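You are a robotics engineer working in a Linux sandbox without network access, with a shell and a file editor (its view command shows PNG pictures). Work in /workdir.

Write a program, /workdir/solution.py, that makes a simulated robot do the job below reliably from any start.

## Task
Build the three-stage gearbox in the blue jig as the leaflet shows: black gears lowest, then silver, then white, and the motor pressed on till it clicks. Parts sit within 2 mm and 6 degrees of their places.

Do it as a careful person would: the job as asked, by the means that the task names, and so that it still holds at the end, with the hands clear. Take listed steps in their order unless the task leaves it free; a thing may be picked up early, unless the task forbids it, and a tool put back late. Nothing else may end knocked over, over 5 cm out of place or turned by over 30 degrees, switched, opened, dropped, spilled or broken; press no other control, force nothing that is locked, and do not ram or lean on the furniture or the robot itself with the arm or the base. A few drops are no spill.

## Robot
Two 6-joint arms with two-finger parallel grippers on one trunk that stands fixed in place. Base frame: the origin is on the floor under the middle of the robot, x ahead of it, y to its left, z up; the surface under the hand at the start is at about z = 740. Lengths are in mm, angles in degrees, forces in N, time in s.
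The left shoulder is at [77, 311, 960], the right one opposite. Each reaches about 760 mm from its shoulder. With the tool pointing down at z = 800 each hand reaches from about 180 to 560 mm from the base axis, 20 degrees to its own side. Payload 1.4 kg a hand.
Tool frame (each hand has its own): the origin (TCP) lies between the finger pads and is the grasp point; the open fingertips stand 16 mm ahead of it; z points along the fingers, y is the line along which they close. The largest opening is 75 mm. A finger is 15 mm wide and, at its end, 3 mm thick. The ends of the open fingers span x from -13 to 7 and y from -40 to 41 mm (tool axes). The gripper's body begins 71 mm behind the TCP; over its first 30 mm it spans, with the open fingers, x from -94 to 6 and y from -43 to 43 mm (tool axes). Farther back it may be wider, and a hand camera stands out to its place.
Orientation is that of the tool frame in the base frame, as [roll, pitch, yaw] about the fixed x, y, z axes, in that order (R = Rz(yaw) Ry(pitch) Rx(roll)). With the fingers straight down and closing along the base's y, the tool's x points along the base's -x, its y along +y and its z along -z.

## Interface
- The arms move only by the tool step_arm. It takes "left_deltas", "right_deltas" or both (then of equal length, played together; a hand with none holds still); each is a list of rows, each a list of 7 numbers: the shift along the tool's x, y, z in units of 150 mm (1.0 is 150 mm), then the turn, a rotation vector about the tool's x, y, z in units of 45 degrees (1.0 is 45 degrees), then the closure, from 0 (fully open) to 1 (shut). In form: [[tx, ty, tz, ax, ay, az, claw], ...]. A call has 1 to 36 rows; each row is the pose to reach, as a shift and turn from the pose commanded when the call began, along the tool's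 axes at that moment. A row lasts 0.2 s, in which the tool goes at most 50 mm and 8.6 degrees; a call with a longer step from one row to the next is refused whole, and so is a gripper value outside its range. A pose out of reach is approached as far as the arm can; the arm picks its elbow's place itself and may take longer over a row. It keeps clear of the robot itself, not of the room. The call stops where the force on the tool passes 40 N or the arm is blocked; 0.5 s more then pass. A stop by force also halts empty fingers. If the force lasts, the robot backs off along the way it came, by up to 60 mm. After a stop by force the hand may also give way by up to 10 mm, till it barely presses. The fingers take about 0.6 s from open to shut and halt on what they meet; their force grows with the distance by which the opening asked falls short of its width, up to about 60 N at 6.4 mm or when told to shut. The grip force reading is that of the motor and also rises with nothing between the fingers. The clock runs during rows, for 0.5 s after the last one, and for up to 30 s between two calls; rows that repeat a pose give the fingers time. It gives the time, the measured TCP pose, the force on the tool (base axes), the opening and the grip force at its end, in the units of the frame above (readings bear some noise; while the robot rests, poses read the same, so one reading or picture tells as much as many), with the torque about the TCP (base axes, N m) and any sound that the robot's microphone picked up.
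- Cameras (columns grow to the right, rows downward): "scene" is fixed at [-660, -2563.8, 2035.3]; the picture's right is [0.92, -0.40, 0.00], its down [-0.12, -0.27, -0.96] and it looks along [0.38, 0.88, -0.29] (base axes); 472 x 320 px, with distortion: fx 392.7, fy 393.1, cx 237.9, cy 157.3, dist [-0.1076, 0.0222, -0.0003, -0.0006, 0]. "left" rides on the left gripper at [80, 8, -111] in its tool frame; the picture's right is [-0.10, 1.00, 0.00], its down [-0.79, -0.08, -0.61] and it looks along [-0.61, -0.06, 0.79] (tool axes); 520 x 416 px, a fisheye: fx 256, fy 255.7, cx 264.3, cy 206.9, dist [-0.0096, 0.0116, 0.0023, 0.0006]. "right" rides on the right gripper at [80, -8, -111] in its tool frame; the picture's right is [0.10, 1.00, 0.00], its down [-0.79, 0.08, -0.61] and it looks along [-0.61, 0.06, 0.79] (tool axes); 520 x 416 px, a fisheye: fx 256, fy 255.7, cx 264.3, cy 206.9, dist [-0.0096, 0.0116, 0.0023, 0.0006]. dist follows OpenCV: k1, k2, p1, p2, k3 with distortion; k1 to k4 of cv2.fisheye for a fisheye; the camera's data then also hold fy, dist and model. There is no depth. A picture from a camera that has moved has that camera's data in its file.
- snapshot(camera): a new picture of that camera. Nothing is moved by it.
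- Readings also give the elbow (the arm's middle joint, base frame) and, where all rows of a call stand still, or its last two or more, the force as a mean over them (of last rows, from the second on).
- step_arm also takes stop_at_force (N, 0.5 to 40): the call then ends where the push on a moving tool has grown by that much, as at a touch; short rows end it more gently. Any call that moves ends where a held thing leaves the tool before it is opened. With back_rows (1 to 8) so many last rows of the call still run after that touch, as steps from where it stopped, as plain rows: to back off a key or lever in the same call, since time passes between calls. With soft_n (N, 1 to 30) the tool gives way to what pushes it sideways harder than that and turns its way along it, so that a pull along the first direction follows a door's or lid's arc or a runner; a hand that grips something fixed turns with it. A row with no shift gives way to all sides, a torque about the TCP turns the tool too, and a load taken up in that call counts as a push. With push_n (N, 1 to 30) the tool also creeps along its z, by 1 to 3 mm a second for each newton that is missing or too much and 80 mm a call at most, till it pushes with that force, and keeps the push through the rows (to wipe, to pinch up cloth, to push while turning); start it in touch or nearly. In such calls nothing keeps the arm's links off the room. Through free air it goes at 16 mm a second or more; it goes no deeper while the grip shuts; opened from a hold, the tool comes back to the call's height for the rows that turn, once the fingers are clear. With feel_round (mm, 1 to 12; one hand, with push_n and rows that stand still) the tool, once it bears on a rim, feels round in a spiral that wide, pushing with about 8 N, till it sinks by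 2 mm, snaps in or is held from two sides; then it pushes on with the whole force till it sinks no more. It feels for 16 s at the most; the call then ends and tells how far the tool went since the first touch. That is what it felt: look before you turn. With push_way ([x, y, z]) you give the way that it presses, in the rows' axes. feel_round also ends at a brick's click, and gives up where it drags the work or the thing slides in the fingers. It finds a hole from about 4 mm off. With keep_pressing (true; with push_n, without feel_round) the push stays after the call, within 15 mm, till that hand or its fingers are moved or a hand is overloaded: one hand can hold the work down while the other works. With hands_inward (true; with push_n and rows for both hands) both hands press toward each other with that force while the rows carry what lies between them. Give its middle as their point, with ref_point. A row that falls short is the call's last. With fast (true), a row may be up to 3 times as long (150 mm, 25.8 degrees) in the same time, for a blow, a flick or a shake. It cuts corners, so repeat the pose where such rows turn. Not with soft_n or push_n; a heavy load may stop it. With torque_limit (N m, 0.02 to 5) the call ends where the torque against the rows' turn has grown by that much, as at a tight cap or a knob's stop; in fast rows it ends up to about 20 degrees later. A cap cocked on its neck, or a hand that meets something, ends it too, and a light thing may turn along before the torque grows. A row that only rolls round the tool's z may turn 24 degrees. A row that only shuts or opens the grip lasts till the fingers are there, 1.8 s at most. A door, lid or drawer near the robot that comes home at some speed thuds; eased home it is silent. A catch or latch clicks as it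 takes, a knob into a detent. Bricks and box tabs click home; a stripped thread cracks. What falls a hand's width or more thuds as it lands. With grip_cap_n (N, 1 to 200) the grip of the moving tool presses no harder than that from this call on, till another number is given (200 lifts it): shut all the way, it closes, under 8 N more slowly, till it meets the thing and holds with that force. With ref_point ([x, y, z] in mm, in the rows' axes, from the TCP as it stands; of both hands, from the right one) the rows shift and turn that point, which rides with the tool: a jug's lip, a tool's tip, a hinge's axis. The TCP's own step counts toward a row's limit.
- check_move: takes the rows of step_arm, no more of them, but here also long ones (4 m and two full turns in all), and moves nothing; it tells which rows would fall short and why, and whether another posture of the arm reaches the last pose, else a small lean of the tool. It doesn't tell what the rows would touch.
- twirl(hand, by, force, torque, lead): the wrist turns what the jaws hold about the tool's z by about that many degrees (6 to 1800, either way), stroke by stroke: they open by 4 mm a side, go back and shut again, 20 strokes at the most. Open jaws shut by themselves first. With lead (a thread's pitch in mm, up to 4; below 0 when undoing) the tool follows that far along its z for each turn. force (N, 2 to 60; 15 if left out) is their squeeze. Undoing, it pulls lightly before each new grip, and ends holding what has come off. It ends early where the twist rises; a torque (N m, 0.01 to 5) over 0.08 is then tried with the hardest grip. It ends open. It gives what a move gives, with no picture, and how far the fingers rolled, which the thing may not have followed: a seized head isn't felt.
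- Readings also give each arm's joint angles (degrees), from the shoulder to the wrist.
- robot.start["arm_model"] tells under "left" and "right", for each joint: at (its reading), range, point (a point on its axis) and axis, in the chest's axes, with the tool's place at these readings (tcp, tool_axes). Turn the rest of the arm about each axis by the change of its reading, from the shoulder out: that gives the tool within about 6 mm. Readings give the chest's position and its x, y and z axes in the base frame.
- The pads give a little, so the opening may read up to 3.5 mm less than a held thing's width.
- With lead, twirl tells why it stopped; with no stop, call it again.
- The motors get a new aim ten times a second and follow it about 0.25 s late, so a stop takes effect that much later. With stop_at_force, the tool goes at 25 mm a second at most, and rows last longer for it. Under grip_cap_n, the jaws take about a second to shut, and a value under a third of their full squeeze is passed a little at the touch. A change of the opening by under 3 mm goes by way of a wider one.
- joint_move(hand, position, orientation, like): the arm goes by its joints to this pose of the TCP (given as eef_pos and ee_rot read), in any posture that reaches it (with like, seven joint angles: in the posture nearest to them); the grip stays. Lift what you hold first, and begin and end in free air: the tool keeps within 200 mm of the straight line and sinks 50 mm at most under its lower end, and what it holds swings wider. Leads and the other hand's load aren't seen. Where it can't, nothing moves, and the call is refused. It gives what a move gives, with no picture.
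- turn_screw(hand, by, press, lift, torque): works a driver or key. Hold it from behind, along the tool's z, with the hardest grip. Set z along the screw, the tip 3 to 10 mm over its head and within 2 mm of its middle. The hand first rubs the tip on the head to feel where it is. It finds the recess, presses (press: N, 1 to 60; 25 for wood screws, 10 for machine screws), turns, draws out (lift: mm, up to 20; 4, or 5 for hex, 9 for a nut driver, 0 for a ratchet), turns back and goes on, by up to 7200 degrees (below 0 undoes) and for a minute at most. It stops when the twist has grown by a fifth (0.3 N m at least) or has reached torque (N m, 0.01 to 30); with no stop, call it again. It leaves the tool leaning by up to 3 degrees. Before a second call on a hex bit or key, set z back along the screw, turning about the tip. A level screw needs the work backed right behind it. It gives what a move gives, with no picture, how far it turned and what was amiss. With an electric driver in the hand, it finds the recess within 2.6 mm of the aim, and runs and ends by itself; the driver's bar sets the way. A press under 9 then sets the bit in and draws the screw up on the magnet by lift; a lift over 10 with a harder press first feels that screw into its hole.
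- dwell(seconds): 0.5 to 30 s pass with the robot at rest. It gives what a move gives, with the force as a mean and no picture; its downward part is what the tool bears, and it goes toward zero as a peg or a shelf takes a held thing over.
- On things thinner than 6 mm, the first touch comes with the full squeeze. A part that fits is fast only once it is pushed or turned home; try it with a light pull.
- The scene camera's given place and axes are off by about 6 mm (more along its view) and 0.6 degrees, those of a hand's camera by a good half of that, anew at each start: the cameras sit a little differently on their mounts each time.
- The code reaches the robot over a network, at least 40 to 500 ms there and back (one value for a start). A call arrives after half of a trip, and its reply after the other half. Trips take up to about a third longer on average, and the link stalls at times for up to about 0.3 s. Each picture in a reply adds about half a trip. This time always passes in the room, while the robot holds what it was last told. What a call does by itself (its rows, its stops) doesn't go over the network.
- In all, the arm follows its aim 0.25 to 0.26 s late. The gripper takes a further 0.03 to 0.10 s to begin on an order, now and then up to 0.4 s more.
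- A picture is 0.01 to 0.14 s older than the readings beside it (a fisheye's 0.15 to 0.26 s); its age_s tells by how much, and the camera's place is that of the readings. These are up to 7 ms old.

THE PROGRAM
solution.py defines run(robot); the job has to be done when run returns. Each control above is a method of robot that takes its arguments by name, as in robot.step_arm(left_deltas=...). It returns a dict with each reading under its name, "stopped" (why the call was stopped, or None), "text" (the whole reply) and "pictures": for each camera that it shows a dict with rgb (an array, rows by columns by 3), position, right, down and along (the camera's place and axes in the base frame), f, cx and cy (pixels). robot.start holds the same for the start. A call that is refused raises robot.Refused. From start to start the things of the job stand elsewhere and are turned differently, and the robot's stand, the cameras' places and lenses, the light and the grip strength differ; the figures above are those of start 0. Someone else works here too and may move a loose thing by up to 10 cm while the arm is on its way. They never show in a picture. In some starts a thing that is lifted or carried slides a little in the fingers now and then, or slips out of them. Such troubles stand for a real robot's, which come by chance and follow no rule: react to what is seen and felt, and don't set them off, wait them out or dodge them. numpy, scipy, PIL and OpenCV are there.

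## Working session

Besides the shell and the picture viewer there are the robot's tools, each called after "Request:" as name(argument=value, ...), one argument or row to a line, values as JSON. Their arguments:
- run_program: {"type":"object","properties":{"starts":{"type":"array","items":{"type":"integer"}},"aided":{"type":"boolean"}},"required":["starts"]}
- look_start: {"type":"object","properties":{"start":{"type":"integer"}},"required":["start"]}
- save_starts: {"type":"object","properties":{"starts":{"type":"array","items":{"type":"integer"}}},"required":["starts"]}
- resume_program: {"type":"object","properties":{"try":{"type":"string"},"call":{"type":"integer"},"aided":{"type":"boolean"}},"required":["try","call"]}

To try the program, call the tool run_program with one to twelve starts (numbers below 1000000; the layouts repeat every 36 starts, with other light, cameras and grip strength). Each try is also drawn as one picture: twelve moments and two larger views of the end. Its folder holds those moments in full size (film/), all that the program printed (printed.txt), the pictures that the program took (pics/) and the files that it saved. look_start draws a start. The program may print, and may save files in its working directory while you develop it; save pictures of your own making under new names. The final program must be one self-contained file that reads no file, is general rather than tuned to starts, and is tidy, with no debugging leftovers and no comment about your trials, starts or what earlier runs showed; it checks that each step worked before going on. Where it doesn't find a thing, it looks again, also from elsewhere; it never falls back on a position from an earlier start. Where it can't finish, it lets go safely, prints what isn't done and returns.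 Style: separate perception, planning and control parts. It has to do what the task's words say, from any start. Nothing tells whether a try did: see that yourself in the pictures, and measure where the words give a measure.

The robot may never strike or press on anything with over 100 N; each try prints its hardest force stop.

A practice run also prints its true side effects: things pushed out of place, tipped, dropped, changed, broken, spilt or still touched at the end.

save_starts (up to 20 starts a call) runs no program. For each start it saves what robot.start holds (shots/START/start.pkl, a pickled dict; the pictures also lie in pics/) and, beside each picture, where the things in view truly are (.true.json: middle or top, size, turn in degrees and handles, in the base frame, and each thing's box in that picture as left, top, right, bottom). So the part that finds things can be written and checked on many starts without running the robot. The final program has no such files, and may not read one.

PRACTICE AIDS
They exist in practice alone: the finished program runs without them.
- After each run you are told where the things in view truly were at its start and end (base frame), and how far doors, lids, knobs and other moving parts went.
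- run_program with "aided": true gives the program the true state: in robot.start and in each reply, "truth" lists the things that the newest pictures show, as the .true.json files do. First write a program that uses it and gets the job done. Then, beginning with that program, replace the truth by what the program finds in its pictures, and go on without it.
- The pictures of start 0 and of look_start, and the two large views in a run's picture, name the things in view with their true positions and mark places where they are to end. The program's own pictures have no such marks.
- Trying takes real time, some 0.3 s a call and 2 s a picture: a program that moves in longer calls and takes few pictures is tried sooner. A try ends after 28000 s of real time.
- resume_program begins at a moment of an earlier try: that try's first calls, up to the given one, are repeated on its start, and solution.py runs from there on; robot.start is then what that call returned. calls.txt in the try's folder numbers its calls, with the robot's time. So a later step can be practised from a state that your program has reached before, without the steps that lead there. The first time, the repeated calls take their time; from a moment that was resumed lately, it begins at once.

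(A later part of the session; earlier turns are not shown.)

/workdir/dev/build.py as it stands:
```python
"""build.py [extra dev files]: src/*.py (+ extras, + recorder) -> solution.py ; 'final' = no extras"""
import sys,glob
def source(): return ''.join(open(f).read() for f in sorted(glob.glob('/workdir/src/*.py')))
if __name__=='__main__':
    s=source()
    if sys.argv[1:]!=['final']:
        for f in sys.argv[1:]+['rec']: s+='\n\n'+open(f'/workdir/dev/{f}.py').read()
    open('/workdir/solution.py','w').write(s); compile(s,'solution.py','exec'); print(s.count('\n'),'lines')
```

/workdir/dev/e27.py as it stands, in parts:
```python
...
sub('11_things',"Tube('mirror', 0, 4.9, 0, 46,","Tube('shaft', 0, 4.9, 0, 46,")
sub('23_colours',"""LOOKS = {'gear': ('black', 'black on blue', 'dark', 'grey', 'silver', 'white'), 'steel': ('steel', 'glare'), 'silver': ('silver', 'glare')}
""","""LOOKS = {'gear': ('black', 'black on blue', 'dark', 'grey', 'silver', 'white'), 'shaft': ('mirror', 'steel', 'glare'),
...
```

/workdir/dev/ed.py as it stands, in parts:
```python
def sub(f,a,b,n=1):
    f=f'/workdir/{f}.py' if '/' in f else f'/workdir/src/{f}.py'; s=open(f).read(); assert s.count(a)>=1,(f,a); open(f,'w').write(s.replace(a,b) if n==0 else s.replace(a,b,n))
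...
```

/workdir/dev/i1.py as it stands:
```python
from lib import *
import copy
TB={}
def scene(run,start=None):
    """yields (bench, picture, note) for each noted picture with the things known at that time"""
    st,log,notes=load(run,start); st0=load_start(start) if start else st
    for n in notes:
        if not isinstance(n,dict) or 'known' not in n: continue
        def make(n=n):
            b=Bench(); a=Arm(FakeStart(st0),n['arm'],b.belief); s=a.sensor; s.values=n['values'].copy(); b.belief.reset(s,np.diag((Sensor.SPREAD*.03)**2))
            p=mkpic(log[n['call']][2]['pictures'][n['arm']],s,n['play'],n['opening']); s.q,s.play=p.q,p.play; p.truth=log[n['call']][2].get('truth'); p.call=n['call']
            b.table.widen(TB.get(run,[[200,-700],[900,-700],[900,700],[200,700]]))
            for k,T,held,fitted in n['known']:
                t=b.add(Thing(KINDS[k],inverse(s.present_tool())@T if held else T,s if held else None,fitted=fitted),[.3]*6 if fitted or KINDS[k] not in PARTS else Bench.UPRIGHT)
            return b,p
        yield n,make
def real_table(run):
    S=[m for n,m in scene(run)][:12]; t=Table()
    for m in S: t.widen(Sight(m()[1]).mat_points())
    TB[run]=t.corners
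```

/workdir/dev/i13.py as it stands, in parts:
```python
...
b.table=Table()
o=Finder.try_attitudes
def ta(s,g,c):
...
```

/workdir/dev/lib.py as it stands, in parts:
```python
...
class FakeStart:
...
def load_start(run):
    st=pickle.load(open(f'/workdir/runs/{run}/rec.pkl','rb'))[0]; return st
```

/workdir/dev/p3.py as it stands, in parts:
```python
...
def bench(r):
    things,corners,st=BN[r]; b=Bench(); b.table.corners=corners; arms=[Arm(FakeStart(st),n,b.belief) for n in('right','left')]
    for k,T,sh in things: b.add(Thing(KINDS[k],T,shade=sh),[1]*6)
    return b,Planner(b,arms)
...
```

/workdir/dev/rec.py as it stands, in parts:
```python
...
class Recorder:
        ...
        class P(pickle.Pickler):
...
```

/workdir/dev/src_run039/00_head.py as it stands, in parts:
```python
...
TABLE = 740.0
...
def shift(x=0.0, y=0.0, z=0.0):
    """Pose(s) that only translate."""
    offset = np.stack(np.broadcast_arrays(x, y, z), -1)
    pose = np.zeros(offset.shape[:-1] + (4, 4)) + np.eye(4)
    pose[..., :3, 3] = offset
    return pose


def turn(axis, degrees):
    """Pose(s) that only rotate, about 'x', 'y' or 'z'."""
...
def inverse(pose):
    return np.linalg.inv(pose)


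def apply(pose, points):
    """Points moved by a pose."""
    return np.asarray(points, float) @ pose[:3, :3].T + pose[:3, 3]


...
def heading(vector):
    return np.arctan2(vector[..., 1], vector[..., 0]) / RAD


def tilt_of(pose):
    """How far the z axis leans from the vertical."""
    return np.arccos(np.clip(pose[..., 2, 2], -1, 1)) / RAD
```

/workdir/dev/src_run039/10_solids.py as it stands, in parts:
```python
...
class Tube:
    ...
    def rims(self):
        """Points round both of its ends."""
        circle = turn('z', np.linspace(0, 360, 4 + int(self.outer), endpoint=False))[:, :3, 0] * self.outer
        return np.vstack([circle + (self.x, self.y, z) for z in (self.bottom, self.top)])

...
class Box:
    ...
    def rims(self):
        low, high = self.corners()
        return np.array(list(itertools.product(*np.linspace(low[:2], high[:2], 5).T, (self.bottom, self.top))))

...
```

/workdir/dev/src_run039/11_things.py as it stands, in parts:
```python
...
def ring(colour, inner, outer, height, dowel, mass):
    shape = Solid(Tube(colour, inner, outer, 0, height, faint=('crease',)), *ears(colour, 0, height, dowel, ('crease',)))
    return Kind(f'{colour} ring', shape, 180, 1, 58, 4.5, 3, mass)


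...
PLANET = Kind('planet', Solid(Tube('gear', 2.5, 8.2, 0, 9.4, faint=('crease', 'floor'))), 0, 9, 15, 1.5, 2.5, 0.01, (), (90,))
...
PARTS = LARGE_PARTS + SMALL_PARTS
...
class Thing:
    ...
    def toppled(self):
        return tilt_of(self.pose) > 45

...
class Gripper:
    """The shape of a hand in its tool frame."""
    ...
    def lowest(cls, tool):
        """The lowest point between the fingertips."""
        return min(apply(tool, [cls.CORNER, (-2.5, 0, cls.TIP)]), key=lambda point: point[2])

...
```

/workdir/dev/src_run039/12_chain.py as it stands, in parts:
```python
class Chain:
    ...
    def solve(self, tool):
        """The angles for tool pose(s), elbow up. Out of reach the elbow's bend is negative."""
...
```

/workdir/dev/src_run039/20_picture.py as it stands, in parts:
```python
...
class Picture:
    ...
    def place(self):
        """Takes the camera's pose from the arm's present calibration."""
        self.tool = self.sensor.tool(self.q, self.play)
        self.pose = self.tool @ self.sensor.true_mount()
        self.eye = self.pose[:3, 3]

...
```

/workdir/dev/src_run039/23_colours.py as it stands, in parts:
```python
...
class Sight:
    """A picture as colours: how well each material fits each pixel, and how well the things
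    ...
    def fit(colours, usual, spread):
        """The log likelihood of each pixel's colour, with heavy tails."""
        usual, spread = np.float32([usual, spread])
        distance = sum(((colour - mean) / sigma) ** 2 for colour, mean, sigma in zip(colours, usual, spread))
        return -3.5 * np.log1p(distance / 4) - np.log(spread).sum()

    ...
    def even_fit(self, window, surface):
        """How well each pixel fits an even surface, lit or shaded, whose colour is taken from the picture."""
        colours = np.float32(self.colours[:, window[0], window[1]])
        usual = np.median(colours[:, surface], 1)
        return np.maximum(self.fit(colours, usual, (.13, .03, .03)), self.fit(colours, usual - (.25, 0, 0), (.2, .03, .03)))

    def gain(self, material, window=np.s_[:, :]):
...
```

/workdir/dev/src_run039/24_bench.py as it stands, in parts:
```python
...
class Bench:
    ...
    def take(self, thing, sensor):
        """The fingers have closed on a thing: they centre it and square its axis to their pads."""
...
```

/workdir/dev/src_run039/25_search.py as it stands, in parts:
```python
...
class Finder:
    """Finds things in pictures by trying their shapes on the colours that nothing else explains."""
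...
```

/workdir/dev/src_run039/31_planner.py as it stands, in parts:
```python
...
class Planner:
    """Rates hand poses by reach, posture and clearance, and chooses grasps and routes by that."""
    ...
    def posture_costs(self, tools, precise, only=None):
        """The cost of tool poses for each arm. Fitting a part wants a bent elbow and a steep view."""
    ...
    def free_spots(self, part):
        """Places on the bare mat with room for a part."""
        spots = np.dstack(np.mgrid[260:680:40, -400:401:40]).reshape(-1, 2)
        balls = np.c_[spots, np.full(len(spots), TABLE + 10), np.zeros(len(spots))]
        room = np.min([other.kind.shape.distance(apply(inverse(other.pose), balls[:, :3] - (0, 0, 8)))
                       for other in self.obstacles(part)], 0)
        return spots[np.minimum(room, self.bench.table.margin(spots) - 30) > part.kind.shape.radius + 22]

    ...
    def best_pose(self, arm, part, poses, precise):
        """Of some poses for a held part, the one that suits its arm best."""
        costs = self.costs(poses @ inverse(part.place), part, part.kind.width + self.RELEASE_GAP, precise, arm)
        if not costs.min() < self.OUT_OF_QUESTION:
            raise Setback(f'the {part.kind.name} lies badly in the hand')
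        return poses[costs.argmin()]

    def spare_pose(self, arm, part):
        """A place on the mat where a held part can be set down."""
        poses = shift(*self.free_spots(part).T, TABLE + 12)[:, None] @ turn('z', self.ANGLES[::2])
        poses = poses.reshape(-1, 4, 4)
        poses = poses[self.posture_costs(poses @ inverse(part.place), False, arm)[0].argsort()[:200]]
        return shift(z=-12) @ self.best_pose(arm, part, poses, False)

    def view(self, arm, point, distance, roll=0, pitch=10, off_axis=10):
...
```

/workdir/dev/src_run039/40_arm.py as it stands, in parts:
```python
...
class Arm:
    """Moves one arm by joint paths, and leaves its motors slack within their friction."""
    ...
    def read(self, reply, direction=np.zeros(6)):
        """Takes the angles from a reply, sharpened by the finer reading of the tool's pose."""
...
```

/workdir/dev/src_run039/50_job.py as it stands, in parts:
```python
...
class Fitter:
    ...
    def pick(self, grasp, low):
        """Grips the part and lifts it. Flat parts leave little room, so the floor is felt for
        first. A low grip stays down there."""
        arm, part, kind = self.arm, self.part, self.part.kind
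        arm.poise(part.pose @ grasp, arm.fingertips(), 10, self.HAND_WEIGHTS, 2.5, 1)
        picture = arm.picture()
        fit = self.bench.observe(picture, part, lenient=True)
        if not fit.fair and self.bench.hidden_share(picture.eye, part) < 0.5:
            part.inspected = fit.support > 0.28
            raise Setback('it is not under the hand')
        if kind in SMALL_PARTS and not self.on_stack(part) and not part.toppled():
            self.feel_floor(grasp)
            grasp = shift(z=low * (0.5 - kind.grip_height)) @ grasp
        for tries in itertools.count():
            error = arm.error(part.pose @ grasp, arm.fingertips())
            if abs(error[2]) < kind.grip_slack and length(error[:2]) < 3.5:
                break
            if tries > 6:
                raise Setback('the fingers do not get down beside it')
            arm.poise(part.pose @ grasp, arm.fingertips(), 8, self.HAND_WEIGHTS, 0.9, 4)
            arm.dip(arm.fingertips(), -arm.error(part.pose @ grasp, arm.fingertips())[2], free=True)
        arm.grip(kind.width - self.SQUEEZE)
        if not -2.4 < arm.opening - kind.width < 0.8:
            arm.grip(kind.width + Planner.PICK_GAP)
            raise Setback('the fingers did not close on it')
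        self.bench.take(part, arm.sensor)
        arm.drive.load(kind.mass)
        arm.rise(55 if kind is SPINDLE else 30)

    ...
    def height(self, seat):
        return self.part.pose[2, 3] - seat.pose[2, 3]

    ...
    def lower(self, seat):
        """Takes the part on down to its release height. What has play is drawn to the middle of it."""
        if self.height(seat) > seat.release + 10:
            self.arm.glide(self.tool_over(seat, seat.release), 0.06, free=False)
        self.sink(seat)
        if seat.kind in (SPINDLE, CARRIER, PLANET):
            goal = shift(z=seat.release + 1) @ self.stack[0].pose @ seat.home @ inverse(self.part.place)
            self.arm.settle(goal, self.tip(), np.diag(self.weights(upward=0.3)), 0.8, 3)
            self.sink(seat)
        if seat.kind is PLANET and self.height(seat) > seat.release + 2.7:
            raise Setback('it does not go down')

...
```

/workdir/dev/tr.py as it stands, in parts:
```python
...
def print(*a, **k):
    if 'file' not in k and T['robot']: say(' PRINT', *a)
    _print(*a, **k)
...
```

```bash
cd /workdir/dev; sed -n 385,424p ../runs/039_start257/trace.txt | cut -c1-220; cat > i13b.py <<'E'
import sys
src=open('i13.py').read()
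src=src.replace("o=Finder.try_attitudes","""def ef(self, window, surface):
    colours = np.float32(self.colours[:, window[0], window[1]])
    usual = np.median(colours[:, surface], 1)
    m=os.environ.get('M')
    if m=='0': return self.fit(colours, usual, (.13, .03, .03))
    if m=='1': return np.maximum(self.fit(colours, usual, (.13, .03, .03)), self.fit(colours, usual - (.25, 0, 0), (.2, .03, .03))-1.5)
    if m=='2': return np.full(surface.shape,-99.)
Sight.even_fit=ef
o=Finder.try_attitudes""")
exec(src)
E
for m in 0 1 2; do (M=$m O=m$m timeout 100 python3 i13b.py 039_start262 0 45 planet 358 164 2>&1 | grep -v "^  try" > /tmp/m$m.txt &) ; done; sleep 24; head -20 /tmp/m?.txt
```

```text
 459      settle 0.44 in 0 [-0.63  1.24  0.54  0.46 -0.16  0.04] [-0.63  1.24  0.54  0.46 -0.16  0.04]
 460     dip 9.5 -> 3.9 [374.4   70.42 756.7 ] lack 0.21
 461     grip 29.0 -> 28.6 [374.4   70.42 756.7 ]
 462   plan planet 0.74 [381.4  78.9 740. ] yaw 50.0 tilt 0.0 right pitch 15 cost 0.7  
 465      see inspect planet 0.86/3  [380.4  77.7 748.4] yaw 59.0 tilt 90.3 
 465   plan planet 0.33 [380.4  77.7 748.4] yaw 59.0 tilt 90.3 left pitch 28 cost 46.2  
 469      see inspect planet 0.72/5  [378.2  82.2 748.6] yaw -121.7 tilt 89.8 
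 469   plan planet 0.38 [378.2  82.2 748.6] yaw -121.7 tilt 89.8 left pitch 28 cost 34.2  
 470      settle 0.47 in 0 [ 0.06 -0.47  0.01 -0.17 -0.07  0.14] [ 0.06 -0.47  0.01 -0.17 -0.07  0.14]
 472      see pick planet 0.82/16  [378.7  82.8 749.1] yaw -123.6 tilt 89.6 
 476      settle 1.00 in 4 [ 0.81  1.   -1.1  -0.13  0.4   2.51] [ 0.18  0.8  -2.01  0.15  1.67  1.32]
 477     dip 9.9 -> 9.7  lack 0.17
 478     grip 8.5 -> 13.2 [368.69  72.57 759.94]
 478     take planet tips -4.3
 482      see insert jig 0.79/8 
 482      see insert black ring 0.75/10 
 482      see insert planet 0.62/1 
 482      see insert planet 0.85/4 
 482      see insert carrier 0.68/4  [525.3 -99.8 804.6] yaw 1.1 tilt 0.1 
 482      held planet 0.74/3 0.77  [-0.3  0.3  0.3 -0.3 -0.3 -0. ] [ 516.6 -112.7  839.5] yaw -118.2 tilt 0.2 
 482    hover 9.5 [0. 0.] 0 q [-42.  43.  81.  -8.   5.  -1.]
 484      settle 0.50 in 1 [ 1.47 -0.93 -0.53 -0.4  -0.25 -0.06] [-0.21  0.25 -2.81 -0.21  0.48  0.17]
 486      see hover jig 0.81/2 
 486      see hover black ring 0.78/9 
 486      see hover planet 0.89/1 
 486      see hover planet 0.81/1 
 486      see hover carrier 0.68/3  [525.4 -99.9 804.6] yaw 1.1 tilt 0.1 
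 486      held planet 0.54/2 0.64  [-0.2  0.2 -0.4  0.6  0.5 -0. ] [ 518.4 -114.3  835. ] yaw -119.0 tilt 0.6 
 488      settle 0.52 in 2 [-0.11 -0.11 -2.45 -0.87 -0.1   0.14] [-0.52  0.41 -3.24 -0.6  -0.06  0.01]
 489     dip 12.2 -> 8.8 [ 0.08 -0.45 -7.78 -0.9  -0.4  -0.  ] lack 0.17
 491     press 5 [ 0.34 -0.4  -6.96 -0.94 -0.46  0.04] False
 492     dip 4.5 -> 0.2 [ 0.32 -0.01 -6.82 -0.89 -0.42  0.06] lack 0.17
 493     dip 4.3 -> 0.3 [ 0.59  0.66 -6.57 -0.86 -0.36  0.13] lack 0.17
 496      settle 1.32 in 3 [-0.02  1.3  -1.99 -0.84 -0.27 -1.42] [-0.67  0.8  -2.56 -1.24  0.2  -1.13]
 497     dip 4.6 -> 0.6 [ 0.07  0.34 -6.6  -1.23  0.12  0.45] lack 0.17
 498     dip 4.1 -> -0.1 [-0.09  1.06 -6.69 -1.12  0.24  0.49] lack 0.17
 498  PRINT The silver planet 3 is tried again: it does not go down.
 498  RECOVER {'regrip': True} True
 499     grip 8.5 -> 13.2 [-0.09  1.06 -6.69 -1.12  0.24  0.49]
 500  PRINT The silver planet 3 is tried again: the planet lies badly in the hand.
==> /tmp/m0.txt <==

==> /tmp/m1.txt <==

==> /tmp/m2.txt <==
```

```bash
head -20 /tmp/m?.txt; cd /workdir; sed -n 140,215p src/25_search.py; grep -n "def __init__" -A8 src/50_job.py | tail -12; grep -n "def free_spots" -A14 src/31_planner.py; grep -n "def posture_costs" -A18 src/31_planner.py
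```

```text
==> /tmp/m0.txt <==
[(array([360., 159., 751.]), 542), (array([356., 170., 751.]), 240), (array([353., 185., 751.]), 214)]
12.424525499343872
planet [524.42  16.65 744.7 ] t0 g1788 d1.72
planet [ 447.36 -103.7   744.7 ] t0 g1551 d1.71
planet [ 385.87 -151.67  744.7 ] t0 g1148 d1.55
planet [360.23 159.18 750.7 ] t0 g891 d1.30
planet [542.89 -27.01 744.7 ] t0 g843 d0.95
planet [265.43  -7.78 744.7 ] t0 g663 d1.75
planet [ 285.71 -146.99  744.7 ] t0 g587 d0.94
planet [ 369.24 -320.49  744.7 ] t0 g337 d0.75
planet [ 285.46 -363.22  744.7 ] t0 g281 d0.95

==> /tmp/m1.txt <==
[(array([360., 160., 751.]), 458), (array([352., 184., 751.]), 124), (array([364., 150., 751.]), 79)]
13.913385391235352
planet [524.42  16.65 744.7 ] t0 g1788 d1.72
planet [ 447.36 -103.7   744.7 ] t0 g1551 d1.71
planet [ 385.87 -151.67  744.7 ] t0 g1148 d1.55
planet [542.89 -27.01 744.7 ] t0 g843 d0.95
planet [360.46 160.28 750.7 ] t0 g724 d1.06
planet [265.43  -7.78 744.7 ] t0 g663 d1.75
planet [ 285.71 -146.99  744.7 ] t0 g587 d0.94
planet [ 369.24 -320.49  744.7 ] t0 g337 d0.75
planet [ 285.46 -363.22  744.7 ] t0 g281 d0.95

==> /tmp/m2.txt <==
[(array([359., 160., 751.]), 664), (array([353., 185., 751.]), 238), (array([392., 159., 751.]), 123), (array([325., 152., 745.]), 77), (array([384., 183., 751.]), 66), (array([380., 194., 751.]), 62)]
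15.584222078323364
planet [524.42  16.65 744.7 ] t0 g1788 d1.72
planet [ 447.36 -103.7   744.7 ] t0 g1551 d1.71
planet [359.   160.13 750.7 ] t0 g1368 d2.00
planet [ 385.87 -151.67  744.7 ] t0 g1148 d1.55
planet [542.89 -27.01 744.7 ] t0 g843 d0.95
planet [265.43  -7.78 744.7 ] t0 g663 d1.75
planet [ 285.71 -146.99  744.7 ] t0 g587 d0.94
planet [ 369.24 -320.49  744.7 ] t0 g337 d0.75
planet [ 285.46 -363.22  744.7 ] t0 g281 d0.95
            elif guess.density > self.LEAST_DENSITY and (kind not in self.ELUSIVE or self.stands_out(guess)):
                self.adopt(guess.thing, Bench.UPRIGHT if guess.upright else Bench.ASKEW)
                found.append(guess)
                for other in guesses:
                    if length(other.thing.middle() - guess.thing.middle()) < 100:
                        self.weigh(other)
        return found

    def stands_out(self, guess):
        """Whether a guess has bare floor all round it or sharp edges. A shadow or a gleam has neither."""
        bare = np.concatenate([sight.surroundings(guess.thing) for sight in self.sights] + [[0]])
        prior, others = np.diag([1.5, 1.5, 1, 1, 1, 1]) ** 2, self.bench.hiders(guess.sight.picture, guess.thing)
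        return np.mean(bare < -0.5) > 0.67 or any(
            fit_edges(guess.sight.picture, rival.thing, prior, others).support > 0.65 for rival in guess.rivals)

    def adopt(self, thing, spread):
        thing.shade = np.median(np.concatenate([sight.shades(thing) for sight in self.sights] + [[0]]))
        self.bench.add(thing, self.bench.footing(thing, spread))
        self.explain(thing)

    def find_parts(self):
        return self.find(LARGE_PARTS) + self.find(SMALL_PARTS)

    def find_near(self, former):
        """Adds the part that lies close to where one was, if there is one. Its edges decide how it
        lies, though for a round part they tell that only from above."""
        kind, point, sight, picture = former.kind, former.middle(), self.sights[0], self.sights[0].picture
        things = [self.rested(kind, np.eye(4), picture, picture.project(point))] + [former] * int(former.toppled())
        pixel = max((sight.match(thing, int(18 / picture.pixel_size(point))) for thing in things), key=lambda match: match[0])[2]
        rounds, options = [(attitudes(kind, self.bench.tilts(kind)), Bench.TILTED)], []
        if kind.period:
            rounds += [(attitudes(kind, tilts), Bench.ASKEW) for tilts in (self.ANY_TILT, kind.fallen_tilts) if tilts]
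        elif (picture.eye - point)[2] < 0.9 * length(picture.eye - point):
            rounds = [([turn('z', heading(former.pose[:3, 2])) @ turn('y', 90) if former.toppled() else np.eye(4)], Bench.TILTED)]
        for choices, spread in rounds:
            guess = self.try_attitudes(Guess(self.rested(kind, np.eye(4), picture, pixel), sight), choices)
            rivals = [rival for rival in guess.rivals if rival.gain > 0.8 * guess.gain and rival.density > self.LEAST_DENSITY / 2]
            options += [self.sharpen(variant, Bench.UPRIGHT if rival.upright else spread)
                        for rival in rivals for variant in self.on_each_floor(rival)]
            if any(option[0] > self.SURE_SUPPORT for option in options):
                break
        else:
            spread = Bench.TILTED if kind.period or former.toppled() else Bench.UPRIGHT
            options.append(self.sharpen(Guess(Thing(kind, former.pose), sight), spread))
        support, part, spread = max(options, key=lambda option: option[0], default=(0, None, None))
        if support and self.bench.fits_in(part):
            self.adopt(part, spread)
            fit = self.bench.observe(picture, part, part.dark)
            if fit.fair if part.dark else fit.good:
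                return part
            self.bench.forget(part)
        return None

    def on_each_floor(self, guess):
        """The guess, moved along its line of sight onto each level of floor that is near."""
        thing, middle = guess.thing, guess.thing.middle()
        ray, foot = middle - guess.sight.picture.eye, apply(thing.pose, thing.kind.shape.rims)[:, 2].min()
        floors = self.bench.floors(thing) if guess.upright else [self.bench.floor(middle)]
        for floor in sorted(floors, key=lambda floor: abs(floor - foot)):
            yield replace(guess, thing=Thing(thing.kind, shift(*ray * (floor - foot) / ray[2]) @ thing.pose))

    def sharpen(self, guess, spread):
        """Turns a guess's ears or pins onto the picture. Returns how well its edges fit, the part and
        the spread. Where the colours are in doubt, only a sure fit counts."""
        bench, picture = self.bench, guess.sight.picture
        part = bench.add(guess.thing, bench.footing(guess.thing, spread))
        fit = bench.fit(picture, part)
        if part.kind.period:
            found = Thing(part.kind, fit.pose)
            yaw = pin_yaw(picture, found) if part.kind.period == 120 else ear_yaw(picture, found, bench.hiders(picture, part))
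            part.place = fit.pose @ turn('z', yaw)
            fit = bench.fit(picture, part)
        bench.forget(part)
        sure = fit.surprise < Fit.MOST_SURPRISE and (guess.density > self.LEAST_DENSITY or fit.support > self.SURE_SUPPORT)
        rests = abs(apply(fit.pose, part.kind.shape.rims)[:, 2].min() - bench.floor(part.middle())) < 7
        tilted = rests and tilt_of(fit.pose) > 6 and (part.dark or part.kind is PLANET or fit.support > 0.55 and fit.count > 40)
75-            arm.move(*self.planner.route(arm, goal))
76-
--
174:    def __init__(self, bench, planner, scout, seats):
175-        self.bench, self.planner, self.scout, self.seats = bench, planner, scout, seats
176-        self.arm, self.part, self.handicaps = scout.arms[0], None, np.zeros(2)
177-
178-    @property
179-    def holding(self):
180-        return bool(self.part and self.part.holder)
181-
182-    @property
104:    def free_spots(self, part):
105-        """Places on the bare mat with room for a part."""
106-        spots = np.dstack(np.mgrid[260:680:40, -400:401:40]).reshape(-1, 2)
107-        balls = np.c_[spots, np.full(len(spots), TABLE + 10), np.zeros(len(spots))]
108-        room = np.min([other.kind.shape.distance(apply(inverse(other.pose), balls[:, :3] - (0, 0, 8)))
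109-                       for other in self.obstacles(part)], 0)
110-        return spots[np.minimum(room, self.bench.table.margin(spots) - 30) > part.kind.shape.radius + 22]
111-
112-    def relays(self, part, pick, fit, detour):
113-        """Plans that set the part down where another grasp, or the other arm, can take over."""
114-        kind, grasps = part.kind, self.grasps[part.kind]
115-        rolled = (np.arange(36)[:, None] + np.arange(36)) % 36
116-
117-        def plan_for(spot, there):
118-            there = there[..., rolled].transpose(2, 0, 1, 3)
35:    def posture_costs(self, tools, precise, only=None):
36-        """The cost of tool poses for each arm. Fitting a part wants a bent elbow and a steep view."""
37-        costs = []
38-        for arm in [only] if only else self.arms:
39-            foot = inverse(arm.sensor.foot())
40-            q, above = arm.chain.solve(foot @ tools), arm.chain.solve(foot @ shift(z=45) @ tools)
41-            margin = np.minimum(arm.chain.margin(q), arm.chain.margin(above))
42-            lean = 180 - tilt_of(tools)
43-            cost = (q[..., 4] / 30) ** 2 + (q[..., 5] / 65) ** 2 + (np.maximum(22 - margin, 0) / 5) ** 2
44-            cost += (np.maximum(lean - 38, 0) / 8) ** 2 + (np.maximum(34 - q[..., 2], 0) / 4) ** 2
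45-            cost += (np.arcsin(tools[..., 2, 1].clip(-1, 1)) / RAD / 12) ** 2
46-            if precise:
47-                cost += ((lean - 10) / 11) ** 2 + (np.maximum(48 - q[..., 2], 0) / 8) ** 2
48-            costs.append(np.where(margin > 4, cost, np.inf))
49-        return np.array(costs)
50-
51-    def costs(self, tools, part, opening, precise=False, only=None):
52-        """The cost of tool poses for each arm, with the fingers that far open and the camera's view of them free."""
53-        costs = self.posture_costs(tools, precise, only)
```

```bash
cd /workdir/dev; cat > e99.py <<'E'
from ed import *
sub('23_colours',"""        return np.maximum(self.fit(colours, usual, (.13, .03, .03)), self.fit(colours, usual - (.25, 0, 0), (.2, .03, .03)))
""","""        shaded = self.fit(colours, usual - (.25, 0, 0), (.2, .03, .03)) - 1.5
        return np.maximum(self.fit(colours, usual, (.13, .03, .03)), shaded)
""")
sub('31_planner',"""        \"\"\"A place on the mat where a held part can be set down.\"\"\"
        poses = shift(*self.free_spots(part).T, TABLE + 12)[:, None] @ turn('z', self.ANGLES[::2])
        poses = poses.reshape(-1, 4, 4)
        poses = poses[self.posture_costs(poses @ inverse(part.place), False, arm)[0].argsort()[:200]]
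        return shift(z=-12) @ self.best_pose(arm, part, poses, False)
""","""        \"\"\"A place on the mat where a held part can be set down: upright, or else on its side.\"\"\"
        spots = shift(*self.free_spots(part).T, TABLE + 12)[:, None] @ turn('z', self.ANGLES[::2])
        lying = turn('y', 90) @ turn('z', -heading(part.place[2, :3]))
        for attitude in (np.eye(4), lying):
            poses = spots.reshape(-1, 4, 4) @ shift(z=-apply(attitude, part.kind.shape.rims)[:, 2].min()) @ attitude
            poses = poses[self.posture_costs(poses @ inverse(part.place), False, arm)[0].argsort()[:200]]
            try:
                return shift(z=-12) @ self.best_pose(arm, part, poses, False)
            except Setback:
                if attitude is lying or part.kind is not PLANET:
                    raise
""")
sub('50_job',"""        self.arm, self.part, self.handicaps = scout.arms[0], None, np.zeros(2)
""","""        self.arm, self.part, self.handicaps, self.taken_lying = scout.arms[0], None, np.zeros(2), False
""")
sub('50_job',"""        self.bench.take(part, arm.sensor)
""","""        self.taken_lying = part.toppled()
        self.bench.take(part, arm.sensor)
""")
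sub('50_job',"""        \"\"\"Takes the part on down to its release height. What has play is drawn to the middle of it.\"\"\"
""","""        \"\"\"Takes the part on down to its release height. What has play is drawn to the middle of it.
        A gear that was taken lying is let go once it is on its pin, as the fingers then meet the ring.\"\"\"
""")
sub('50_job',"""        if seat.kind is PLANET and self.height(seat) > seat.release + 2.7:
""","""        if seat.kind is PLANET and not self.taken_lying and self.height(seat) > seat.release + 2.7:
""")
E
python3 e99.py; python3 lint.py | grep -v unused; grep -n "^def heading" -A4 ../src/*.py; grep -n "^PLANET\|^PLANET =" -A3 ../src/11_things.py; grep -n "def leaflet" -A32 ../src/*.py | grep -i planet; nproc; python3 build.py >/dev/null; cat i11.py | head -30; sed -n 1,25p p9.py
```

```text
once: []
attrs: {'stop', 'Refused'}
long: []
../src/00_head.py:94:def heading(vector):
../src/00_head.py-95-    return np.arctan2(vector[..., 1], vector[..., 0]) / RAD
../src/00_head.py-96-
../src/00_head.py-97-
../src/00_head.py-98-def tilt_of(pose):
85:PLANET = Kind('planet', Solid(Tube('gear', 2.5, 8.2, 0, 9.4, faint=('crease', 'floor'))), 0, 9, 15, 1.5, 2.5, 0.01, (), (90,))
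86-RINGS = [ring('black', 23.1, 28.7, 17.3, 'steel', 0.14), ring('silver', 23.35, 29, 14.8, 'steel', 0.12),
87-         ring('white', 23.25, 28.9, 15.3, 'white', 0.02)]
88-LARGE_PARTS, SMALL_PARTS = [COVER, SPINDLE, CARRIER, MOTOR, *RINGS], [BEARING, PLANET]
../src/50_job.py-50-    for colour, ring, planet_height, ring_height in zip(PLANET_SHADES, RINGS, (64, 79, 94), (56, 74, 89)):
../src/50_job.py-52-            home = pins @ shift(z=planet_height - 14.5)
../src/50_job.py-56-            home = pins @ turn('z', angle) @ shift(PIN_CIRCLE, 0, planet_height)
../src/50_job.py-57-            seats.append(Seat(f'{colour} planet {number}', PLANET, disc, home, (PIN_LENGTH,), 3.5, (.4, .4, .3, .3, .3, 1), colour))
../src/50_job.py-58-        housing = Seat(ring.name, ring, housing, shift(z=ring_height), (planet_height + 9.5 - ring_height, DOWEL_LENGTH))
2
"""replay the first survey with the final calibration; compare with truth"""
from i1 import *
cv2.setNumThreads(1)
KN = {'gear cover': COVER, 'ball bearing': BEARING, 'output spindle': SPINDLE, 'planet carrier': CARRIER, 'geared motor': MOTOR, **{k.name + ' gear': k for k in RINGS}, **{c + ' planet gear': PLANET for c in PLANET_SHADES}}
def go(run):
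    S=[]; ps=[]; tr={}
    for n,make in scene(run):
        S.append((n,make))
        if n['tag']=='inspect': break
    last={n['arm']:n['values'] for n,_ in S}
    for n,make in S[:12]:
        b,p=make(); p.sensor.values[:]=last[n['arm']]; p.place(); ps.append(p)
        for u in p.truth or []:
            if u['name'] in KN: tr[(u['name'],tuple(u['centre']))]=u
    if not tr:
        import json,glob
        for f in glob.glob('/workdir/shots/%s/pics/*.true.json'%run.split('start')[1]):
            for u in json.load(open(f))['things']:
                if u['name'] in KN: tr[(u['name'],tuple(u['centre']))]=u
        if run=='035_start27': tr[0]=dict(name='white ring gear',centre=[248,-195,750],tilt=0)
    b,_=S[-1][1]()
    for t in b.loose_parts(): b.forget(t)
    b.table=Table(); G=Finder(b,ps).find_parts(); K=[g.thing for g in G]; out=[]
    for u in tr.values():
        c=[t for t in K if t.kind is KN[u['name']]]; t=min(c,key=lambda t:length(t.middle()-u['centre']),default=None)
        d=length((t.middle()-u['centre'])[:2]) if t else 999
        if d>14: out.append('%s %s t%.0f: d%.0f'%(u['name'],u['centre'],u['tilt'],d))
    print(run,len(tr),len(K),out,[t.middle()[:2].round() for t in K if t.kind is RINGS[2]],flush=True)
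if __name__=='__main__':
    from multiprocessing import Pool
from i1 import *
run='038_start241'
for n,make in scene(run):
    if n['call']+1==115:
        b,p=make(); st=load_start(run); arms=[Arm(FakeStart(st),k,b.belief) for k in('right','left')]; arms[n['arm']=='left'].sensor=p.sensor; P=Planner(b,arms)
        t=[t for t in b.loose_parts() if t.kind is BEARING][0]; jig=b.things[0]; print([(o.kind.name,o.middle().round(),round(heading(o.pose[:3,0]))) for o in b.things if length(o.middle()-t.middle())<260])
        for sh in ((),('far',)):
            pl=P.plan(t,jig.pose@shift(0,0,51),np.zeros(2),0,sh); T=t.pose@pl.grasp; balls=placed(hand_balls(0 if pl.stroke is not None else 40),T[None])
            print(t.middle(),sh,'%.1f'%pl.cost,pl.arm.name,pl.stroke,'pitch %.0f'%(180-tilt_of(T)),Gripper.lowest(T),pl.arm.chain.solve(T),'cam',(T@p.sensor.mount)[:3,3])
        pick=P.costs(t.pose@P.grasps[BEARING],t,40); print(pick[0].min(1))
        ims=[draw(p,[t]+[o for o in b.things if o.kind is TRAY],2,150,1)]
cv2.imwrite('/workdir/view/a.png',grid(ims,1))
```

```bash
cd /workdir/dev; n=$(grep -n "PRINT The silver planet 3" ../runs/039_start256/trace.txt | head -1 | cut -d: -f1); sed -n "$((n-62)),$((n+40))p" ../runs/039_start256/trace.txt | cut -c1-170
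```

```text
 751      held planet 0.62/0 0.51  [-0.1  0.  -0.  -0.1 -0.1 -0. ] [415.5  63.8 832.1] yaw 122.4 tilt 0.5 
 754      settle 0.42 in 3 [ 0.11 -1.07  0.7   0.02 -0.03 -0.15] [ 0.06 -0.43  0.58  0.93 -0.49  4.06]
 755     dip 8.4 -> 6.4 [ 0.79 -1.03 -6.5   0.69 -0.76  4.04] lack 0.21
 756     dip 4.0 -> 3.8 [ 1.05 -1.33 -2.65  0.51 -1.04  4.03] lack 0.21
 759      settle 1.26 in 3 [ 3.73 -1.81  1.53  0.44 -1.08  2.02] [ 1.07 -0.5   1.33  0.76 -0.5   3.09]
 760     grip 21.0 -> 21.0 [415.86  64.01 838.76]
 763      see has_gone_home jig 0.89/4 
 763      see has_gone_home black ring 0.74/1 
 763      see has_gone_home planet 0.91/4 
 763      see has_gone_home carrier 0.78/2  [422.2  49.7 804.8] yaw -4.6 tilt 0.1 
 763      see has_gone_home planet 0.70/2 
 763    SEAT planet 0.85/0.2 [-1.58  1.59  3.44  1.08  2.3   0.02] [415.2  63.9 819.4] yaw 115.7 tilt 0.1 
 763 == STEP 11 silver planet 3 clock 1200 cpu 46 []
 763   plan planet 0.55 [ 251.9 -301.5  740. ] yaw 0.0 tilt 0.0 right pitch 17 cost 3.5  
 768      see inspect planet 0.83/0  [ 254.9 -301.1  740. ] yaw 0.0 tilt 0.0 
 768   plan planet 0.63 [ 254.9 -301.1  740. ] yaw 0.0 tilt 0.0 right pitch 15 cost 3.0  
 771      see inspect planet 0.63/0  [ 253.5 -301.2  740. ] yaw 0.0 tilt 0.0 
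 771   plan planet 0.51 [ 253.5 -301.2  740. ] yaw 0.0 tilt 0.0 right pitch 10 cost 3.5  
 774      settle 0.75 in 1 [10.28  0.72  4.46 -0.14 -1.51 -0.19] [-1.3  -0.06 -1.84 -0.29  2.19  0.11]
 776      see pick planet 0.63/2  [ 253.4 -302.   739.9] yaw 0.0 tilt 0.0 
 780      settle 3.21 in 4 [-1.12 -1.2  -3.96 -0.27  2.14  0.02] [ 1.26  0.05 -1.7  -0.36  3.68 -1.17]
 781     dip 15.1 -> 11.4 [ 252.47 -302.82  756.71] lack 0.60
 782     dip 7.0 -> 0.4 [ 252.89 -303.1   756.32] lack 0.60
 782     floor 0.2
 787      settle 1.91 in 4 [ 0.33 -0.05 -1.92 -0.37  0.65 -0.62] [ 0.98  0.7  -0.49 -0.38  3.27 -0.96]
 788     dip 8.7 -> 9.4  lack 0.56
 793      settle 5.27 in 4 [ 1.72  1.42  3.42  0.04 -0.27 -0.65] [9.26 0.87 3.22 0.25 0.29 0.35]
 794     dip 5.0 -> 5.6  lack 0.56
 795      settle 0.71 in 0 [-1.92  0.41 -1.94 -0.14  1.07 -0.24] [-1.92  0.41 -1.94 -0.14  1.07 -0.24]
 796     dip 10.4 -> 11.0  lack 0.52
 801      settle 1.19 in 4 [ 0.53  0.51 -1.38 -0.19  0.51 -0.53] [-1.71  0.01 -0.64 -0.06  3.31  0.83]
 802     dip 9.0 -> 9.7  lack 0.50
 803     grip 8.5 -> 13.5 [ 254.41 -302.48  757.18]
 803     take planet tips 0.8
 807      see insert jig 0.89/3 
 807      see insert black ring 0.80/6 
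 807      see insert planet 0.61/1 
 807      see insert planet 0.50/1 
 807      see insert carrier 0.80/4  [422.2  49.5 804.8] yaw -3.8 tilt 0.1 
 807      held planet 0.57/0 0.54  [-0.2  0.4 -0.1 -0.  -0.  -0. ] [408.7  39.8 839.6] yaw -123.6 tilt 0.5 
 807    hover 9.5 [0. 0.] 0 q [ 36.  48.  53.  77. -10. 103.]
 811      settle 1.21 in 3 [10.62 -0.03  4.27 -0.14 -1.34 -0.71] [ 0.08  0.14 -3.48 -0.43  1.2  10.46]
 813      see hover jig 0.87/11 
 813      see hover black ring 0.80/4 
 813      see hover planet 0.55/3 
 813      see hover planet 0.62/0 
 813      see hover carrier 0.68/3  [422.   49.4 804.8] yaw -4.0 tilt 0.1 
 813      held planet 0.49/0 0.76 SLID [ 0.1 -0.2  3.2 -7.4 -2.  -0.2] [415.2  36.2 840.3] yaw -134.7 tilt 7.7 
 820      settle 4.80 in 6 [ 4.41 -2.47 -0.24 -0.26  0.18 -0.41] [ 4.08 -2.48 -0.13 -0.65 -0.82 12.28]
 821     dip 9.2 -> 1.0 [  4.52  -5.8  -12.73  -1.73  -1.03  12.21] lack 0.50
 823     press 5 [  8.9   -6.3  -13.18  -2.85  -1.46  12.13] False
 824    hover 9.5 [0. 0.] 0 q [ 34.  40.  69.  62. -20. 114.]
 828      settle 2.93 in 3 [ 5.08 -0.14  1.11 -0.19  0.02 -0.29] [ 3.67  0.43  3.73 -0.29  0.13  6.84]
 831      see hover jig 0.85/11 
 831      see hover black ring 0.86/8 
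 831      see hover planet 0.55/6 
 831      see hover planet 0.59/8 
 831      see hover carrier 0.84/3  [420.8  49.6 804.8] yaw -11.1 tilt 0.1 
 831      held planet 0.53/1 0.44  [-0.   0.1 -0.2 -1.1 -0.4  0.1] [410.8  35.4 828.2] yaw -131.1 tilt 1.0 
 838      settle 2.57 in 6 [ 2.08  0.16  3.53  0.06 -0.01 -0.1 ] [ 3.85  0.51  6.71 -1.8  -0.17  8.84]
 839     dip 2.3 -> 4.4 [ 3.09 -1.25 -2.41 -2.29  0.59  8.78] lack 0.50
 840   STOP [ 33.8   39.8   75.04  54.98 -17.92 117.5 ]  | 
 840  PRINT The silver planet 3 is tried again: a move fell short.
 840  RECOVER {'regrip': True} True
 841     grip 8.5 -> 13.5 [ 2.42 -0.71 -2.46 -2.53  1.06  8.85]
 845      held planet 0.58/5 0.79 SLID [-0.9 -0.2 -3.  -2.2  6.3  0. ] [ 368.2 -204.6  755.8] yaw -40.1 tilt 8.5 
 847      settle 0.65 in 1 [ 6.23  0.15  0.29 -0.3  -0.58  0.08] [ 1.04  0.6   1.02  0.06  0.59 -0.04]
 848     dip 9.2 -> 6.6 [ 30.9  239.08  81.71   0.35   0.24 -91.06] lack 0.50
 849     grip 29.0 -> 29.6 [ 379.21 -201.06  757.05]
 850   plan planet 0.51 [ 378.3 -201.2  740. ] yaw -40.0 tilt 0.0 right pitch 15 cost 0.7  
 854      see inspect planet 0.78/0  [ 379.5 -202.1  740. ] yaw 0.0 tilt 0.0 
 854   plan planet 0.50 [ 379.5 -202.1  740. ] yaw 0.0 tilt 0.0 right pitch 15 cost 0.7  
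 857      see inspect planet 0.90/0  [ 378.4 -200.6  740. ] yaw 0.0 tilt 0.0 
 857   plan planet 0.27 [ 378.4 -200.6  740. ] yaw 0.0 tilt 0.0 right pitch 15 cost 0.7  
 859      settle 1.52 in 1 [ 9.77  2.19  7.15  0.69 -1.72  0.14] [-3.58 -1.52 -4.29  0.    1.45 -1.09]
 861      see pick planet 0.74/1  [ 378.2 -200.9  740. ] yaw -0.0 tilt 0.0 
 865      settle 0.58 in 3 [-4.7  -3.08 -0.47 -0.43  0.22  0.07] [ 0.77  0.28  0.56  0.56 -0.86 -1.64]
 866     dip 13.1 -> 10.0 [ 376.9  -201.26  756.99] lack 0.50
 867     dip 7.0 -> 0.3 [ 376.79 -201.36  756.66] lack 0.50
 867     floor -0.2
 868     grip 8.5 -> 13.4 [ 376.86 -201.33  756.77]
 868     take planet tips 0.0
 872      see insert jig 0.92/3 
 872      see insert black ring 0.79/4 
 872      see insert planet 0.14/9 BAD
 872      see insert planet 0.76/1 
 872      see insert carrier 0.64/1  [420.8  49.5 804.8] yaw -11.4 tilt 0.1 
 872      held planet 0.89/1 0.89  [-0.5 -0.5 -0.2 -0.1  0.1  0. ] [412.3  40.  843.2] yaw -131.1 tilt 0.3 
 872    hover 9.5 [0. 0.] 0 q [44. 49. 48. 68. -2.  5.]
 875      settle 0.73 in 2 [ 4.18  3.76  3.16  0.57 -0.56 -0.18] [-0.65  0.17  0.3  -0.19  0.52 -0.95]
 877      see hover jig 0.97/1 
 877      see hover black ring 0.81/5 
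 877      see hover planet 0.00/inf BAD
 877      see hover planet 0.77/0 
 877      see hover carrier 0.72/2  [420.9  49.6 804.8] yaw -11.7 tilt 0.1 
 877      held planet 0.93/0 0.80  [ 0.1  0.1  0.2 -0.   0.  -0. ] [411.6  38.2 832.5] yaw -130.4 tilt 0.9 
 883      settle 0.79 in 6 [-0.6   0.15  0.28 -0.13  0.47 -1.25] [-0.61 -0.41  0.16 -0.3   0.46 -0.74]
 884     dip 8.8 -> 4.0 [-0.41 -0.68 -9.3  -0.25  0.42 -0.73] lack 0.50
 886     press 5 [-0.5  -0.91 -9.5  -0.29  0.46 -0.73] False
 887    hover 9.5 [0. 0.] 0 q [44. 48. 50. 65. -2.  5.]
 890      settle 0.66 in 2 [ 3.87  2.96  3.58  0.56 -0.51 -0.21] [ 0.31  0.01 -1.39 -0.06  0.6  -1.38]
 892      see hover jig 0.91/1 
 892      see hover black ring 0.77/5 
```

```bash
cd /workdir/dev; cat > p20.py <<'E'
from i1 import *
print([(k.name,round(float(k.shape.rims[:,2].min()),2)) for k in PARTS])
run='039_start257'
S=[(n,m) for n,m in scene(run) if n['call']+1 in range(484,490)]
n,make=S[-1]
b,p=make(); st=load_start(run); arms=[Arm(FakeStart(st),k,b.belief) for k in('right','left')]; arm=arms[n['arm']=='left']; arm.sensor=p.sensor; P=Planner(b,arms)
t=[t for t in b.things if t.holder][0]; t.holder=arm.sensor
pose=P.spare_pose(arm,t); T=pose@inverse(t.place); print(pose.round(2),'pitch',180-tilt_of(T),Gripper.lowest(T),arm.chain.solve(T))
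E
timeout 60 python3 p20.py 2>&1 | tail -12; (time timeout 100 python3 i11.py 039_start252 039_start254 039_start255 039_start258 039_start260 039_start261 039_start262 039_start263 039_start256 039_start259) 2>&1 | tail -16
```

```text
[('cover', 0.0), ('spindle', 0.0), ('carrier', 0.0), ('motor', 0.0), ('black ring', 0.0), ('silver ring', 0.0), ('white ring', 0.0), ('bearing', 0.0), ('planet', 0.0)]
[[ -0.32   0.11   0.94 300.  ]
 [ -0.89   0.3   -0.34 320.  ]
 [ -0.32  -0.95   0.   748.05]
 [  0.     0.     0.     1.  ]] pitch 29.403676053226064 [308.03 317.25 744.09] [-4.01 50.84 84.43 73.17 -7.77 14.  ]
039_start252 0 18 [] [array([ 505., -501.])]
039_start254 0 18 [] [array([333., -92.])]
039_start258 0 18 [] [array([ 336., -228.])]
039_start255 0 18 [] [array([ 373., -272.])]
039_start261 0 18 [] [array([ 353., -357.])]
039_start260 0 18 [] [array([ 300., -372.])]
039_start262 0 18 [] [array([ 295., -475.])]
039_start263 0 18 [] [array([ 325., -400.])]
039_start256 0 18 [] [array([ 469., -383.])]
039_start259 0 18 [] [array([ 451., -551.])]

real	0m39.499s
user	1m16.090s
sys	0m0.848s
```

```bash
cd /workdir && cp -r src dev/src_run040 && python3 dev/build.py final && wc solution.py && python3 -c "import solution; print('ok')" && grep -n -i "trace\|open(\|pickle\|truth\|imwrite\|debug\|TODO\|start [0-9]\|run 0" solution.py | head; grep -n "print(" solution.py; sed -n 1,30p solution.py
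```

```text
2587 lines
  2587  15683 133220 solution.py
ok
69:    cosine = (np.trace(rotation) - 1) / 2
2088:                print(f'A view is left out: {setback}.')
2211:                print(f'The {seat.name} has not gone home.')
2214:                print(f'The {seat.name} is tried again: {setback}.')
2574:                print(f'The hands are not clear yet: {setback}.')
2584:        print('The gearbox is built.')
2586:        print(f'Not finished: {setback}. Still to fit:', ', '.join(seat.name for seat in seats[1:] if not seat.part))
"""Builds the three-stage planetary gearbox in its jig.

The file has five parts:
  models      the shapes of the things and the kinematics of the arms,
  perception  finds things in the hand cameras' pictures and calibrates the arms on them,
  planning    chooses grasps, views and paths that are in reach and clear of everything,
  control     drives the soft arms against their joint friction,
  the job     takes the leaflet's steps in turn and checks each one.

Lengths are in mm and angles in degrees. A pose is a 4x4 matrix; a twist is a shift and a
rotation vector, six numbers. Joint angles are those of class Chain.
"""
import copy
import functools
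import itertools
from dataclasses import dataclass, replace

import cv2
import numpy as np

TABLE = 740.0
RAD = np.pi / 180


class Setback(Exception):
    """A step did not go as planned and has to be tried again."""


def shift(x=0.0, y=0.0, z=0.0):
    """Pose(s) that only translate."""
```

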